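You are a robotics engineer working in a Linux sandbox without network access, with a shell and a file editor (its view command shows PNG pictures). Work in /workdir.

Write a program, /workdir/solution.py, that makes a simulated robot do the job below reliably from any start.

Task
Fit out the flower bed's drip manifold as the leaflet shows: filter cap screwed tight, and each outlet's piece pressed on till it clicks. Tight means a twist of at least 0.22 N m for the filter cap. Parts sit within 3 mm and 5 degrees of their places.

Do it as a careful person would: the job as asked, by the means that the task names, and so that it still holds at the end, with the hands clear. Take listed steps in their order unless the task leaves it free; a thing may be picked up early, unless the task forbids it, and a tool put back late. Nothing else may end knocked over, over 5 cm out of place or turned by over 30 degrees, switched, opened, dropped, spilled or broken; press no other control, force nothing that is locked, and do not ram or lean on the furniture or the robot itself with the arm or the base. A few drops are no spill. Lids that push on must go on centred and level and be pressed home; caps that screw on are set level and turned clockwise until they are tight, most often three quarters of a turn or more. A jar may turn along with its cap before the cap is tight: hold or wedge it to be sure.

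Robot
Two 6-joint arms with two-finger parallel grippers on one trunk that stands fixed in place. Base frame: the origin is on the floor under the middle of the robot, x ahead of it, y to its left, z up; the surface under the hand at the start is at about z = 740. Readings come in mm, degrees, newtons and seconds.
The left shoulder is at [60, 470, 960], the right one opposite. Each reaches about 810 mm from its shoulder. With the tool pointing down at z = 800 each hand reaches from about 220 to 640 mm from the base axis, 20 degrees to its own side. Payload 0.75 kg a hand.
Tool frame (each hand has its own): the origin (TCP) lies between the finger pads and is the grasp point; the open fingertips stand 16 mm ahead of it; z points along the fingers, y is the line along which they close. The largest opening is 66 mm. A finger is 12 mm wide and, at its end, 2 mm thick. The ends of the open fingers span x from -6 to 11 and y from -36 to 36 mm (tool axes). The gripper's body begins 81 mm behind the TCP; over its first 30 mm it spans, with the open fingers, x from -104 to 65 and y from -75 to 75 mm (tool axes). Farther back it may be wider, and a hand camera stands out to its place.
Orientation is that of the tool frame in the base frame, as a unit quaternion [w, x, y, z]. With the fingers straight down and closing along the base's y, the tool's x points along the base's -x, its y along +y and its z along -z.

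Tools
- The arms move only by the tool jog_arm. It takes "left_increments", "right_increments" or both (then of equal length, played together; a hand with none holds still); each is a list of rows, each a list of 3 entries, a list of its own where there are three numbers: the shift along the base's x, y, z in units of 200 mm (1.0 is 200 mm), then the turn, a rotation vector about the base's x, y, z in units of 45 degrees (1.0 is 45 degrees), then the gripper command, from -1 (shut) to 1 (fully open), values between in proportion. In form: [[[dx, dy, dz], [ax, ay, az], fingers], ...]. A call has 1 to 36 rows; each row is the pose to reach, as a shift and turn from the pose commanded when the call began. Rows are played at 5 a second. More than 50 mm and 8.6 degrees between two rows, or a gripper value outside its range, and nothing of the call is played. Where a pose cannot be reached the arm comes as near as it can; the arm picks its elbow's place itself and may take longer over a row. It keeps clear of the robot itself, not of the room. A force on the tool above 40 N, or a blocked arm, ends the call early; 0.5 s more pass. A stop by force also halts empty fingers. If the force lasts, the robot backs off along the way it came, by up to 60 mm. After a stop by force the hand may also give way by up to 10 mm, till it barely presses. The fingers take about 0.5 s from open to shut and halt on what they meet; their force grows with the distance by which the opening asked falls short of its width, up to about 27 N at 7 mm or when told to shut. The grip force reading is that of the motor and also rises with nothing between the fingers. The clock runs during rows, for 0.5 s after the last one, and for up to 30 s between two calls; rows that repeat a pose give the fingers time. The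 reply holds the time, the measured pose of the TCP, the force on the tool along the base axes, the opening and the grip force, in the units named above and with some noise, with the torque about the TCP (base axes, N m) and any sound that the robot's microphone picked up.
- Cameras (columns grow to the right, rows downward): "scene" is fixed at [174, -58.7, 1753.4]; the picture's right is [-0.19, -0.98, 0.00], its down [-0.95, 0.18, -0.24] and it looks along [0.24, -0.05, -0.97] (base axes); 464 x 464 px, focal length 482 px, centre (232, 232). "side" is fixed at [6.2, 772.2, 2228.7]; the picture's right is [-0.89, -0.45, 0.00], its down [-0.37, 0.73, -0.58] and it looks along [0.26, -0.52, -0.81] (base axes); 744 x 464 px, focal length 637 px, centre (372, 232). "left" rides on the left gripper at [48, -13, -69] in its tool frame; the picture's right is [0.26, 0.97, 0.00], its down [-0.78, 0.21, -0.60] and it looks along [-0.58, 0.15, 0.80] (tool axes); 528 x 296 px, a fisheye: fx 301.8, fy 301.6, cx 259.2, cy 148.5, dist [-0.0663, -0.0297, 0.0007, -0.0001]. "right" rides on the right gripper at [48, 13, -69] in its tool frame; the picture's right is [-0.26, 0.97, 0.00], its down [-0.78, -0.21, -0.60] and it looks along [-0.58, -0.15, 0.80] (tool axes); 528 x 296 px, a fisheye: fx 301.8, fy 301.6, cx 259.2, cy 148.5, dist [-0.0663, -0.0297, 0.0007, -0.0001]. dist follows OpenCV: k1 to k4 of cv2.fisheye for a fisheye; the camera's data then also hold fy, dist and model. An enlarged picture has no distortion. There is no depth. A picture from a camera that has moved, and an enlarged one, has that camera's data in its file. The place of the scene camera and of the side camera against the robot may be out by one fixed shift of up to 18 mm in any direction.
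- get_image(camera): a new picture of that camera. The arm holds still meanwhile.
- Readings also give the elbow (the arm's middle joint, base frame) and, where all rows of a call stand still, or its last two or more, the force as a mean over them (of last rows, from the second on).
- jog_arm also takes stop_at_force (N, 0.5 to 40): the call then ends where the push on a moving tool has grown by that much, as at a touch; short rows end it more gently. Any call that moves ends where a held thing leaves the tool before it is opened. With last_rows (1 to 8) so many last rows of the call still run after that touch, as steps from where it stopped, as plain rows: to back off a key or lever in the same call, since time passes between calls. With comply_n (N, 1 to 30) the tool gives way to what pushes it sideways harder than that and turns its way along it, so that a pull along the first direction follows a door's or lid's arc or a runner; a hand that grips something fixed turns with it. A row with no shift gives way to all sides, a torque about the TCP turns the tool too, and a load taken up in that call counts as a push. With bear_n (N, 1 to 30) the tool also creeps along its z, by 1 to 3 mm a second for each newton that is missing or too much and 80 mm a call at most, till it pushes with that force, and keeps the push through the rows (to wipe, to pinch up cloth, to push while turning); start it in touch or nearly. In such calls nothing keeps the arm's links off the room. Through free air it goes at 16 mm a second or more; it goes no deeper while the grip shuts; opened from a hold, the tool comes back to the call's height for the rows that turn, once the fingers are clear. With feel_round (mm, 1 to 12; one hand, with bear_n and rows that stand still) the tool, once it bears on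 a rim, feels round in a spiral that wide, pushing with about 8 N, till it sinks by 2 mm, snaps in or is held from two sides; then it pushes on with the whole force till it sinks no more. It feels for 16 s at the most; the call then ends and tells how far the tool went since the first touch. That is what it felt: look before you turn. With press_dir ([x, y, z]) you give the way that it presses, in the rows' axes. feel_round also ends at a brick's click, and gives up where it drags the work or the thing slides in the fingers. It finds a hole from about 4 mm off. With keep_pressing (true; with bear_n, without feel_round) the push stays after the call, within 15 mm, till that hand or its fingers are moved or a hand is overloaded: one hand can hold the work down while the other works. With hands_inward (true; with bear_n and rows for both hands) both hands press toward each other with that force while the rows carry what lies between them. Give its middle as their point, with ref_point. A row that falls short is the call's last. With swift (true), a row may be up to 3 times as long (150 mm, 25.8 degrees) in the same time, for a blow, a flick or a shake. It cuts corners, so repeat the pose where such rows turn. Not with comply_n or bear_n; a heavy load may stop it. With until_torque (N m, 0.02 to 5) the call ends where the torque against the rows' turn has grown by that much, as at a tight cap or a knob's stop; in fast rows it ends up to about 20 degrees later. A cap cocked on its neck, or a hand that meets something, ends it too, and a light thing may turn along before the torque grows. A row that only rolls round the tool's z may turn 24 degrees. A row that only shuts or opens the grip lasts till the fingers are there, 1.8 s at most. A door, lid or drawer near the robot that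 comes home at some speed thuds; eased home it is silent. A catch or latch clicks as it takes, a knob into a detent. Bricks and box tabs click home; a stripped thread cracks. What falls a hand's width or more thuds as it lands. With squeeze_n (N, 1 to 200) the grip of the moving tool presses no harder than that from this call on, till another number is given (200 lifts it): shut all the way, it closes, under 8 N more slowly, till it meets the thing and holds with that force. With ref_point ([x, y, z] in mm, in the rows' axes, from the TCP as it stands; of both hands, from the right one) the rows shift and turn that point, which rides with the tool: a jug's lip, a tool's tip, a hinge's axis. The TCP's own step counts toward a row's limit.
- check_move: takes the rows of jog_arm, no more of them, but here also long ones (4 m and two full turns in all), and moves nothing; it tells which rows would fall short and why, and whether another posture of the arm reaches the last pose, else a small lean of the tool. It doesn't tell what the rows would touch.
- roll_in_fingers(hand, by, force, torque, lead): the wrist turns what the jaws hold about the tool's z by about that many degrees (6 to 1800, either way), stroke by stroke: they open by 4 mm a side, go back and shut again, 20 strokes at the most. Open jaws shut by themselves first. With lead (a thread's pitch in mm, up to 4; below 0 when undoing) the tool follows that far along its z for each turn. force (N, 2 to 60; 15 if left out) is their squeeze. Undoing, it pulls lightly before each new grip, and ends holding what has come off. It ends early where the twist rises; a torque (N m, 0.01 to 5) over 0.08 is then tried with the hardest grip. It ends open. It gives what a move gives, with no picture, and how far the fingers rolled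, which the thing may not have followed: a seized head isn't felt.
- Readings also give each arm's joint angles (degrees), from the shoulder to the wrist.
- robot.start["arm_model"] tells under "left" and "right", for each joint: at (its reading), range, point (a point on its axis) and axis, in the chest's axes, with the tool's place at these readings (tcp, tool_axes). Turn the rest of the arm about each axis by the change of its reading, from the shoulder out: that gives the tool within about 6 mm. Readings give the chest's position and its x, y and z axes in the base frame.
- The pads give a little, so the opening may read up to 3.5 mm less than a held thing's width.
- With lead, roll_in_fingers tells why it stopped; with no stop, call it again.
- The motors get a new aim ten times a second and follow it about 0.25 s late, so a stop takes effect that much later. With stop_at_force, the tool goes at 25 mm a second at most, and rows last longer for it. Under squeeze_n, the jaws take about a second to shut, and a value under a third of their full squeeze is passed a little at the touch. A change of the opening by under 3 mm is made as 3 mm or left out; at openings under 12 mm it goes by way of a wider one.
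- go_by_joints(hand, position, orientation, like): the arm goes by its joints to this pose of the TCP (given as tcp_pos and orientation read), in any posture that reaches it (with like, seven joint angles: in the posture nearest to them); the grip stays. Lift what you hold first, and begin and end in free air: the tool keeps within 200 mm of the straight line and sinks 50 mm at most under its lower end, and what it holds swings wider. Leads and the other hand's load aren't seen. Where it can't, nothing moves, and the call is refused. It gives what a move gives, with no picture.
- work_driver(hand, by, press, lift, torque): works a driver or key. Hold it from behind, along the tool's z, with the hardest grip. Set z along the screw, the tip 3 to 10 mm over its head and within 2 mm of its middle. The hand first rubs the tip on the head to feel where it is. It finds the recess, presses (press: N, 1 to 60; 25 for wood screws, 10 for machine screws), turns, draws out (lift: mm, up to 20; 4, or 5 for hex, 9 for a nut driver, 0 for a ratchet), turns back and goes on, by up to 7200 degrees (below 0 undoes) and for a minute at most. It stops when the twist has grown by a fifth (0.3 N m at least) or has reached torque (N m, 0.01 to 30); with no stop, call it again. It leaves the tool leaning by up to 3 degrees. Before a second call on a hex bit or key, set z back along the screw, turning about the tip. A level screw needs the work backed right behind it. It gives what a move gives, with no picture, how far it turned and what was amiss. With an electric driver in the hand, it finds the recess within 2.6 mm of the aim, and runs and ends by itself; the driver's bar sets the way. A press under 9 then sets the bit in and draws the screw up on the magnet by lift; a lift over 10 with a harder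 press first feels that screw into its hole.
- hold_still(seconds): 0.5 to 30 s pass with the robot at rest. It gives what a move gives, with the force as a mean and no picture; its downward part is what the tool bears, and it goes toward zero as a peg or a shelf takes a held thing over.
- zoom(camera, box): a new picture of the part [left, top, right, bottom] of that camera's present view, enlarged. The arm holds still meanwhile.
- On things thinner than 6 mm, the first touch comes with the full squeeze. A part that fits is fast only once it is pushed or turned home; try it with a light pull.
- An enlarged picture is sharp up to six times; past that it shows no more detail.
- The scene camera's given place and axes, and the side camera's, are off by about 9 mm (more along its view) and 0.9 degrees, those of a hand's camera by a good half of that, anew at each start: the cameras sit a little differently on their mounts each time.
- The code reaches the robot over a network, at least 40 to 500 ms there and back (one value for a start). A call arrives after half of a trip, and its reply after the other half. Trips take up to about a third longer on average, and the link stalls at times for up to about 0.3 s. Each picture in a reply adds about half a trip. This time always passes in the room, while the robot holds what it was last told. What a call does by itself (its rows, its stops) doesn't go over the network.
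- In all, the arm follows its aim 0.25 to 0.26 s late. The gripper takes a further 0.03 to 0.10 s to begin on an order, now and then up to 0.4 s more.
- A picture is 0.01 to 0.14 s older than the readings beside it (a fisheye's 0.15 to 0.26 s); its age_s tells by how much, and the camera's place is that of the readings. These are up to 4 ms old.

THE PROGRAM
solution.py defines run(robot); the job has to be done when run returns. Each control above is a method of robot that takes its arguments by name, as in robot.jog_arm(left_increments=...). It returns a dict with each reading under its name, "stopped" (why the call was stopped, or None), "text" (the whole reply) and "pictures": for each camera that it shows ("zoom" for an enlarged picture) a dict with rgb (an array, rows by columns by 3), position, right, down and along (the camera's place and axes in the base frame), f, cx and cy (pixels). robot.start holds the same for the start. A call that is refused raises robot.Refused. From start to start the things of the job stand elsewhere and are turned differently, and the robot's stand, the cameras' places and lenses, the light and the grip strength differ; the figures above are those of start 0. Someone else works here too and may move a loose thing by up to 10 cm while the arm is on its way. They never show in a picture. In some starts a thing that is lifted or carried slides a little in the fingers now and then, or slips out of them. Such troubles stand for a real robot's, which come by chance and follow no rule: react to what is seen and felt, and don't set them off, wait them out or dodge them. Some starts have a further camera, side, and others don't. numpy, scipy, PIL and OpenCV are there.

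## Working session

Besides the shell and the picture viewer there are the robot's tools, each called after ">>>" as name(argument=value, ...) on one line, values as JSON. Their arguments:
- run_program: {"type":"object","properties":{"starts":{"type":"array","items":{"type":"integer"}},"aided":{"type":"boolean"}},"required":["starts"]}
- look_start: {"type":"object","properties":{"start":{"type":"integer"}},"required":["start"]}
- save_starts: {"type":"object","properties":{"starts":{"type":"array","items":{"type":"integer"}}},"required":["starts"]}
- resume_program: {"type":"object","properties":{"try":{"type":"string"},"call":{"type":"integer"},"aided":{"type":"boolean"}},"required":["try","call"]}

Start 0 reads:
time: 0.0
left_tcp_pos: [353.6, 26.4, 1008.5]
left_orientation: [-0.004, 0.001, 1.0, 0.007]
left_wrist_force: [-1.1, 0.7, -0.9]
left_moment: [-0.01, -0.01, -0.01]
left_width: 65.9
left_gripper_force: 0.1
left_joint angles: [56.5, 40.8, 0.0, 37.7, 0.0, 102.4, 56.4]
left_elbow: [193.0, 269.0, 1148.0]
right_tcp_pos: [401.2, -383.1, 1089.7]
right_orientation: [-0.004, -0.001, 1.0, -0.003]
right_wrist_force: [0.0, -0.1, 0.1]
right_moment: [0.01, -0.02, 0.01]
right_width: 65.9
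right_gripper_force: 0.1
right_joint angles: [14.4, -0.7, 0.0, 85.3, -0.2, 96.1, 14.2]
right_elbow: [113.9, -456.0, 1261.1]
chest position: [0.0, 0.0, 959.8]
chest axes: [[1.0, -0.0002, 0.0], [0.0002, 1.0, 0.0], [0.0, 0.0, 1.0]]
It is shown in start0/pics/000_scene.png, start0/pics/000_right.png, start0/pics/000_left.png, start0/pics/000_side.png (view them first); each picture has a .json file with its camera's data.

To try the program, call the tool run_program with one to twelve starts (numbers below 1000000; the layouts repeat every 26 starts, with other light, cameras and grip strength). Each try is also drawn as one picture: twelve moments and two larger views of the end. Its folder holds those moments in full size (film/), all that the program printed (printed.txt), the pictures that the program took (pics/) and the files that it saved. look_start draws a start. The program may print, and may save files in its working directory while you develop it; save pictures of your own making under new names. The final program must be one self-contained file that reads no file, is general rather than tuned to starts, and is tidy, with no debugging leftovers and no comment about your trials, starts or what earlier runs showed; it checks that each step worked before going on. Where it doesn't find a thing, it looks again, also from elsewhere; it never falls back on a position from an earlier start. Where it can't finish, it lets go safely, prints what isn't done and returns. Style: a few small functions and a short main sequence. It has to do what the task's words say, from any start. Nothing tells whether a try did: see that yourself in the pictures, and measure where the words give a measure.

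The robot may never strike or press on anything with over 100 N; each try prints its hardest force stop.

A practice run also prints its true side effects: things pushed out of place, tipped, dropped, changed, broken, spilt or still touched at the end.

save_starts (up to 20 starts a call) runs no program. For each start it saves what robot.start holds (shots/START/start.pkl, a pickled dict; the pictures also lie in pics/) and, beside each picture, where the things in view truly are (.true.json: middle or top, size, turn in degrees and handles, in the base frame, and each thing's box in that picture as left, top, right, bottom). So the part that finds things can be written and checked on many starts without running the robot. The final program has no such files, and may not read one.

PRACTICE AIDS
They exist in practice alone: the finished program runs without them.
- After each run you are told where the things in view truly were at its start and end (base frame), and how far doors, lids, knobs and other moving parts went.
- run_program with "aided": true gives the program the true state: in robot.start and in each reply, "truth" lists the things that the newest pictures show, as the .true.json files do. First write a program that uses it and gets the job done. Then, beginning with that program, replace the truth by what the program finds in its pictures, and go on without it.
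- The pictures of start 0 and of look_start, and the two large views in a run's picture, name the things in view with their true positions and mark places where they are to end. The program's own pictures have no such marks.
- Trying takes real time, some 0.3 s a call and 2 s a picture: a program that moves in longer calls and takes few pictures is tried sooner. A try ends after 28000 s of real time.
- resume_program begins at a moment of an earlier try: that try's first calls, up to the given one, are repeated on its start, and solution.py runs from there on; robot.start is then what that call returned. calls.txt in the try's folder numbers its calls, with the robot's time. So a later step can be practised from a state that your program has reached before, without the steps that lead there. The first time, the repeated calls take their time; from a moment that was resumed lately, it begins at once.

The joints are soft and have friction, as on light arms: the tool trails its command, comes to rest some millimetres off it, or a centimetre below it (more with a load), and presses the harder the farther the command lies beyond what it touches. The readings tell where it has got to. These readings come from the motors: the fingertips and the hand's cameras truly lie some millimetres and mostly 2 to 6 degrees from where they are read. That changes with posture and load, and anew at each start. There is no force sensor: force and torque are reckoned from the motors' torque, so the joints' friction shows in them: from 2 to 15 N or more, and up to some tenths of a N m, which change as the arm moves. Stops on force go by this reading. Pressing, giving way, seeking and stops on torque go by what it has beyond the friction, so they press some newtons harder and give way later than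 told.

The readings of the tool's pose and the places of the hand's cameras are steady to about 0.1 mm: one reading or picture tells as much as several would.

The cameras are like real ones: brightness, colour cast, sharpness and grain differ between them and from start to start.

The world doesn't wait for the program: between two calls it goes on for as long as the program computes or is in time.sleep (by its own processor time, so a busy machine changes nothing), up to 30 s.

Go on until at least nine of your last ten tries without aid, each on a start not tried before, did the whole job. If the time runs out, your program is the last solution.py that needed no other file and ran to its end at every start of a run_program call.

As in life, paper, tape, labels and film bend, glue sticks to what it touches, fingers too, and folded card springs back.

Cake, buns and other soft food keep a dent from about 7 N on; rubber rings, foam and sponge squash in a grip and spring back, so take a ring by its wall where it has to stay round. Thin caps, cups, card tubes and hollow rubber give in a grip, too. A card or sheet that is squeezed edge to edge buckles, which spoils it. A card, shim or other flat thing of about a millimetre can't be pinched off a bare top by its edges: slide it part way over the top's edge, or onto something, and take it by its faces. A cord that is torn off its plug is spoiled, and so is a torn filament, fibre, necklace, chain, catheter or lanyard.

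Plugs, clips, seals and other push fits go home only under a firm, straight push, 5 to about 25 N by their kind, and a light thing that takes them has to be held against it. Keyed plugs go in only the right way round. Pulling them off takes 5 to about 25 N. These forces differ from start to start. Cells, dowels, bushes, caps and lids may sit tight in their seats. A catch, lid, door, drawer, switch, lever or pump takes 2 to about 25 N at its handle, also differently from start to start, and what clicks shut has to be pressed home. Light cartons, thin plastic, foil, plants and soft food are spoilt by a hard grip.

```bash
cd /workdir; ls -laR . | head -60; cat start0/pics/*.json; nproc; free -g; python3 -c "import cv2, scipy, numpy; print(cv2.__version__, scipy.__version__, numpy.__version__)"
```

```text
.:
total 16
drwxr-xr-x  4 agent agent 4096 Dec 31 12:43 .
drwxr-xr-x 22 root  root  4096 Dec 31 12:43 ..
drwxr-xr-x  2 agent agent 4096 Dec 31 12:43 pics
drwxr-xr-x  3 agent agent 4096 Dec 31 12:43 start0

./pics:
total 8
drwxr-xr-x 2 agent agent 4096 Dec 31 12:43 .
drwxr-xr-x 4 agent agent 4096 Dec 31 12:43 ..

./start0:
total 12
drwxr-xr-x 3 agent agent 4096 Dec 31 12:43 .
drwxr-xr-x 4 agent agent 4096 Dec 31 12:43 ..
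drwxr-xr-x 2 agent agent 4096 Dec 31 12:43 pics

./start0/pics:
total 1308
drwxr-xr-x 2 agent agent   4096 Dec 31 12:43 .
drwxr-xr-x 3 agent agent   4096 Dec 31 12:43 ..
-rw-r--r-- 1 agent agent    271 Jan  1  1970 000_left.json
-rw-r--r-- 1 agent agent 250199 Jan  1  1970 000_left.png
-rw-r--r-- 1 agent agent    276 Jan  1  1970 000_right.json
-rw-r--r-- 1 agent agent 233774 Jan  1  1970 000_right.png
-rw-r--r-- 1 agent agent    196 Jan  1  1970 000_scene.json
-rw-r--r-- 1 agent agent 313099 Jan  1  1970 000_scene.png
-rw-r--r-- 1 agent agent    194 Jan  1  1970 000_side.json
-rw-r--r-- 1 agent agent 504902 Jan  1  1970 000_side.png
{"position": [305.4, 12.8, 1077.2], "right": [-0.2536, 0.9672, 0.014], "down": [0.7803, 0.196, 0.5939], "along": [0.5717, 0.1616, -0.8044], "f": 301.8, "cx": 259.2, "cy": 148.5, "fy": 301.6, "dist": [-0.0663, -0.0297, 0.0007, -0.0001], "model": "fisheye", "age_s": 0.234}{"position": [354.3, -370.6, 1158.7], "right": [0.256, 0.9666, -0.0077], "down": [0.7802, -0.2019, 0.5921], "along": [0.5708, -0.1576, -0.8059], "f": 301.8, "cx": 259.2, "cy": 148.5, "fy": 301.6, "dist": [-0.0663, -0.0297, 0.0007, -0.0001], "model": "fisheye", "age_s": 0.245}{"position": [174.0, -58.7, 1753.4], "right": [-0.1904, -0.9817, 0.0], "down": [-0.953, 0.1849, -0.2399], "along": [0.2355, -0.0457, -0.9708], "f": 482.1, "cx": 232.0, "cy": 232.0, "age_s": 0.066}{"position": [6.2, 772.2, 2228.7], "right": [-0.8937, -0.4487, 0.0], "down": [-0.3652, 0.7274, -0.581], "along": [0.2607, -0.5193, -0.8139], "f": 637.4, "cx": 372.0, "cy": 232.0, "age_s": 0.119}2
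               total        used        free      shared  buff/cache   available
Mem:               3           0           3           0           0           3
Swap:              0           0           0
4.12.0 1.16.1 2.3.5
```

View /workdir/start0/pics/000_scene.png

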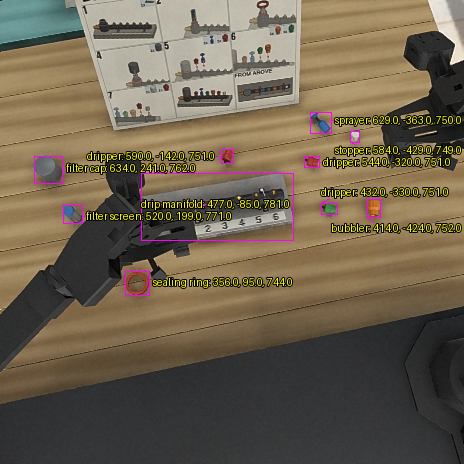

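View /workdir/start0/pics/000_right.png

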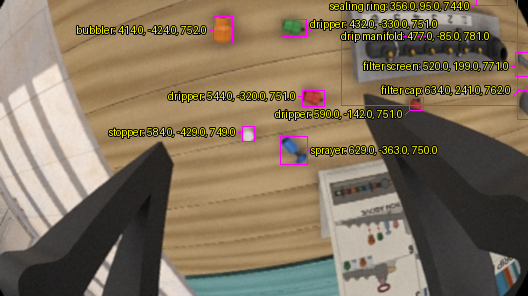

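View /workdir/start0/pics/000_left.png

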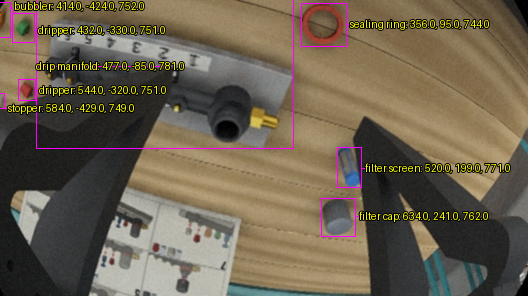

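View /workdir/start0/pics/000_side.png

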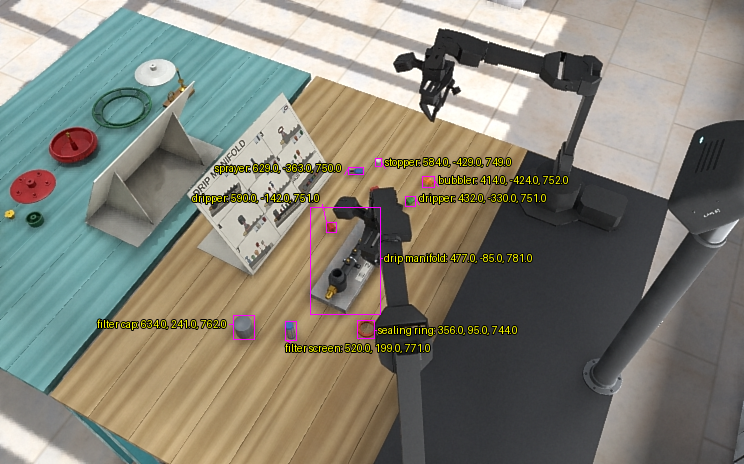

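>>> save_starts(starts=[0,1,2,3,4,5,6,7,8,9,10,11,12,13,14,15,16,17,18,19])

```text
shots/0: start.pkl, pics/000_scene.true.json, pics/000_right.true.json, pics/000_left.true.json, pics/000_side.true.json
shots/1: start.pkl, pics/000_scene.true.json, pics/000_right.true.json, pics/000_left.true.json, pics/000_side.true.json
shots/2: start.pkl, pics/000_scene.true.json, pics/000_right.true.json, pics/000_left.true.json, pics/000_side.true.json
shots/3: start.pkl, pics/000_scene.true.json, pics/000_right.true.json, pics/000_left.true.json, pics/000_side.true.json
shots/4: start.pkl, pics/000_scene.true.json, pics/000_right.true.json, pics/000_left.true.json, pics/000_side.true.json
shots/5: start.pkl, pics/000_scene.true.json, pics/000_right.true.json, pics/000_left.true.json, pics/000_side.true.json
shots/6: start.pkl, pics/000_scene.true.json, pics/000_right.true.json, pics/000_left.true.json, pics/000_side.true.json
shots/7: start.pkl, pics/000_scene.true.json, pics/000_right.true.json, pics/000_left.true.json, pics/000_side.true.json
shots/8: start.pkl, pics/000_scene.true.json, pics/000_right.true.json, pics/000_left.true.json, pics/000_side.true.json
shots/9: start.pkl, pics/000_scene.true.json, pics/000_right.true.json, pics/000_left.true.json, pics/000_side.true.json
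shots/10: start.pkl, pics/000_scene.true.json, pics/000_right.true.json, pics/000_left.true.json, pics/000_side.true.json
shots/11: start.pkl, pics/000_scene.true.json, pics/000_right.true.json, pics/000_left.true.json, pics/000_side.true.json
shots/12: start.pkl, pics/000_scene.true.json, pics/000_right.true.json, pics/000_left.true.json, pics/000_side.true.json
shots/13: start.pkl, pics/000_scene.true.json, pics/000_right.true.json, pics/000_left.true.json, pics/000_side.true.json
shots/14: start.pkl, pics/000_scene.true.json, pics/000_right.true.json, pics/000_left.true.json, pics/000_side.true.json
shots/15: start.pkl, pics/000_scene.true.json, pics/000_right.true.json, pics/000_left.true.json, pics/000_side.true.json
shots/16: start.pkl, pics/000_scene.true.json, pics/000_right.true.json, pics/000_left.true.json, pics/000_side.true.json
shots/17: start.pkl, pics/000_scene.true.json, pics/000_right.true.json, pics/000_left.true.json, pics/000_side.true.json
shots/18: start.pkl, pics/000_scene.true.json, pics/000_right.true.json, pics/000_left.true.json, pics/000_side.true.json
shots/19: start.pkl, pics/000_scene.true.json, pics/000_right.true.json, pics/000_left.true.json, pics/000_side.true.json
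```

>>> save_starts(starts=[20,21,22,23,24,25])

```text
shots/20: start.pkl, pics/000_scene.true.json, pics/000_right.true.json, pics/000_left.true.json, pics/000_side.true.json
shots/21: start.pkl, pics/000_scene.true.json, pics/000_right.true.json, pics/000_left.true.json, pics/000_side.true.json
shots/22: start.pkl, pics/000_scene.true.json, pics/000_right.true.json, pics/000_left.true.json, pics/000_side.true.json
shots/23: start.pkl, pics/000_scene.true.json, pics/000_right.true.json, pics/000_left.true.json, pics/000_side.true.json
shots/24: start.pkl, pics/000_scene.true.json, pics/000_right.true.json, pics/000_left.true.json, pics/000_side.true.json
shots/25: start.pkl, pics/000_scene.true.json, pics/000_right.true.json, pics/000_left.true.json, pics/000_side.true.json
```

```bash
cd /workdir; ls shots/1/pics; cat shots/0/pics/000_scene.true.json; echo; python3 -c "
import pickle
s=pickle.load(open('shots/0/start.pkl','rb'))
for k,v in s.items():
    if k=='pictures':
        for c,p in v.items(): print(c,{a:(b if a!='rgb' else b.shape) for a,b in p.items()})
    else: print(k,v)
"
mkdir -p v
python3 -c "
from PIL import Image
for n,rng in enumerate([range(0,9),range(9,18),range(18,26)]):
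    im=Image.new('RGB',(464*3,464*3))
    for i,s in enumerate(rng):
        a=Image.open(f'shots/{s}/pics/000_scene.png'); print(a.size)
        im.paste(a,(464*(i%3),464*(i//3)))
    im.save(f'v/m{n}.png')
"
```

```text
000_left.json
000_left.png
000_left.true.json
000_right.json
000_right.png
000_right.true.json
000_scene.json
000_scene.png
000_scene.true.json
000_side.json
000_side.png
000_side.true.json
{"time_s": 0.0, "things": [{"name": "drip manifold", "centre": [477.0, -85.0, 781.0], "size": [330.0, 110.0, 82.0], "yaw": -91.0, "tilt": 0, "foot_top_z": [740.0, 822.0], "box": [141, 173, 293, 240]}, {"name": "filter screen", "centre": [520.0, 199.0, 771.0], "size": [22.0, 22.0, 62.0], "yaw": -153.0, "tilt": 0, "foot_top_z": [740.0, 802.0], "box": [63, 205, 82, 223]}, {"name": "sealing ring", "centre": [356.0, 95.0, 744.0], "size": [48.0, 48.0, 8.0], "yaw": -132.0, "tilt": 0, "foot_top_z": [740.0, 748.0], "box": [125, 271, 149, 295]}, {"name": "filter cap", "centre": [634.0, 241.0, 762.0], "size": [47.0, 47.0, 45.0], "yaw": 153.0, "tilt": 0, "foot_top_z": [740.0, 785.0], "box": [34, 156, 62, 183]}, {"name": "dripper", "centre": [590.0, -142.0, 751.0], "size": [22.0, 22.0, 30.0], "yaw": -32.0, "tilt": 90, "foot_top_z": [740.0, 762.0], "box": [221, 149, 233, 163]}, {"name": "sprayer", "centre": [629.0, -363.0, 750.0], "size": [22.0, 22.0, 47.0], "yaw": 129.0, "tilt": 87, "foot_top_z": [736.0, 764.0], "box": [310, 112, 331, 133]}, {"name": "dripper", "centre": [432.0, -330.0, 751.0], "size": [22.0, 22.0, 30.0], "yaw": -115.0, "tilt": 90, "foot_top_z": [740.0, 762.0], "box": [321, 203, 337, 214]}, {"name": "bubbler", "centre": [414.0, -424.0, 752.0], "size": [25.0, 25.0, 34.0], "yaw": 164.0, "tilt": 90, "foot_top_z": [740.0, 765.0], "box": [367, 199, 380, 217]}, {"name":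 "dripper", "centre": [544.0, -320.0, 751.0], "size": [22.0, 22.0, 30.0], "yaw": -118.0, "tilt": 90, "foot_top_z": [740.0, 762.0], "box": [304, 156, 319, 167]}, {"name": "stopper", "centre": [584.0, -429.0, 749.0], "size": [18.0, 18.0, 18.0], "yaw": -140.0, "tilt": 0, "foot_top_z": [740.0, 758.0], "box": [350, 131, 359, 142]}]}
stopped None
text time: 0.0
left_tcp_pos: [353.6, 26.4, 1008.5]
left_orientation: [-0.004, 0.001, 1.0, 0.007]
left_wrist_force: [-1.1, 0.7, -0.9]
left_moment: [-0.01, -0.01, -0.01]
left_width: 65.9
left_gripper_force: 0.1
left_joint angles: [56.5, 40.8, 0.0, 37.7, 0.0, 102.4, 56.4]
left_elbow: [193.0, 269.0, 1148.0]
right_tcp_pos: [401.2, -383.1, 1089.7]
right_orientation: [-0.004, -0.001, 1.0, -0.003]
right_wrist_force: [0.0, -0.1, 0.1]
right_moment: [0.01, -0.02, 0.01]
right_width: 65.9
right_gripper_force: 0.1
right_joint angles: [14.4, -0.7, 0.0, 85.3, -0.2, 96.1, 14.2]
right_elbow: [113.9, -456.0, 1261.1]
chest position: [0.0, 0.0, 959.8]
chest axes: [[1.0, -0.0002, 0.0], [0.0002, 1.0, 0.0], [0.0, 0.0, 1.0]]
time 0.0
left_tcp_pos [353.6, 26.4, 1008.5]
left_orientation [-0.004, 0.001, 1.0, 0.007]
left_wrist_force [-1.1, 0.7, -0.9]
left_moment [-0.01, -0.01, -0.01]
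left_width 65.9
left_gripper_force 0.1
left_joint angles [56.5, 40.8, 0.0, 37.7, 0.0, 102.4, 56.4]
left_elbow [193.0, 269.0, 1148.0]
right_tcp_pos [401.2, -383.1, 1089.7]
right_orientation [-0.004, -0.001, 1.0, -0.003]
right_wrist_force [0.0, -0.1, 0.1]
right_moment [0.01, -0.02, 0.01]
right_width 65.9
right_gripper_force 0.1
right_joint angles [14.4, -0.7, 0.0, 85.3, -0.2, 96.1, 14.2]
right_elbow [113.9, -456.0, 1261.1]
chest position [0.0, 0.0, 959.8]
chest axes [[1.0, -0.0002, 0.0], [0.0002, 1.0, 0.0], [0.0, 0.0, 1.0]]
scene {'position': array([ 174. ,  -58.7, 1753.4]), 'right': array([-0.1904, -0.9817,  0.    ]), 'down': array([-0.953 ,  0.1849, -0.2399]), 'along': array([ 0.2355, -0.0457, -0.9708]), 'f': 482.1, 'cx': 232.0, 'cy': 232.0, 'age_s': 0.066, 'rgb': (464, 464, 3)}
right {'position': array([ 354.3, -370.6, 1158.7]), 'right': array([ 0.256 ,  0.9666, -0.0077]), 'down': array([ 0.7802, -0.2019,  0.5921]), 'along': array([ 0.5708, -0.1576, -0.8059]), 'f': 301.8, 'cx': 259.2, 'cy': 148.5, 'fy': 301.6, 'dist': array([-0.0663, -0.0297,  0.0007, -0.0001]), 'model': 'fisheye', 'age_s': 0.245, 'rgb': (296, 528, 3)}
left {'position': array([ 305.4,   12.8, 1077.2]), 'right': array([-0.2536,  0.9672,  0.014 ]), 'down': array([0.7803, 0.196 , 0.5939]), 'along': array([ 0.5717,  0.1616, -0.8044]), 'f': 301.8, 'cx': 259.2, 'cy': 148.5, 'fy': 301.6, 'dist': array([-0.0663, -0.0297,  0.0007, -0.0001]), 'model': 'fisheye', 'age_s': 0.234, 'rgb': (296, 528, 3)}
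side {'position': array([   6.2,  772.2, 2228.7]), 'right': array([-0.8937, -0.4487,  0.    ]), 'down': array([-0.3652,  0.7274, -0.581 ]), 'along': array([ 0.2607, -0.5193, -0.8139]), 'f': 637.4, 'cx': 372.0, 'cy': 232.0, 'age_s': 0.119, 'rgb': (464, 744, 3)}
arm_model {'left': {'at': [56.54, 40.78, 0.0, 37.71, -0.01, 102.43, 56.42], 'range': [[-175.0, 175.0], [-104.0, 70.0], [0.0, 0.0], [2.0, 178.0], [-175.0, 175.0], [-105.0, 126.0], [-175.0, 175.0]], 'point': [[60.0, 470.0, -48.0], [60.0, 470.0, 0.0], [60.0, 470.0, 0.0], [192.9, 268.9, 188.3], [301.0, 105.4, 228.2], [355.0, 23.7, 248.1], [354.1, 25.1, 143.4]], 'axis': [[0.0, 0.0, -1.0], [0.8342, 0.5514, 0.0], [0.0, 0.0, 0.0], [0.8342, 0.5514, 0.0], [-0.5403, 0.8175, -0.1995], [0.8342, 0.5514, 0.0002], [0.0087, -0.0135, 0.9999]], 'slides': [False, False, False, False, False, False, False], 'tcp': [353.3, 26.4, 48.4], 'tool_axes': [[-1.0, 0.0011, 0.0079], [0.0012, 0.9999, 0.0135], [-0.0079, 0.0135, -0.9999]]}, 'right': {'at': [14.37, -0.74, 0.0, 85.26, -0.17, 96.06, 14.24], 'range': [[-175.0, 175.0], [-104.0, 70.0], [0.0, 0.0], [2.0, 178.0], [-175.0, 175.0], [-105.0, 126.0], [-175.0, 175.0]], 'point': [[60.0, -470.0, -48.1], [60.0, -470.0, 0.0], [60.0, -470.0, 0.0], [113.9, -456.2, 300.7], [306.8, -406.8, 319.8], [403.2, -382.1, 329.4], [402.3, -382.7, 224.7]], 'axis': [[0.0, 0.0, 1.0], [-0.2481, 0.9687, 0.0], [0.0, 0.0, 0.0], [-0.2481, 0.9687, 0.0], [0.9643, 0.247, 0.0955], [-0.2478, 0.9688, -0.003], [-0.0091, -0.0054, -0.9999]], 'slides': [False, False, False, False, False, False, False], 'tcp': [401.5, -383.2, 129.7], 'tool_axes': [[-1.0, -0.0011, 0.0083], [-0.0011, 1.0, -0.0054], [-0.0083, -0.0054, -1.0]]}}
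(464, 464)
(464, 464)
(464, 464)
(464, 464)
(464, 464)
(464, 464)
(464, 464)
(464, 464)
(464, 464)
(464, 464)
(464, 464)
(464, 464)
(464, 464)
(464, 464)
(464, 464)
(464, 464)
(464, 464)
(464, 464)
(464, 464)
(464, 464)
(464, 464)
(464, 464)
(464, 464)
(464, 464)
(464, 464)
(464, 464)
```

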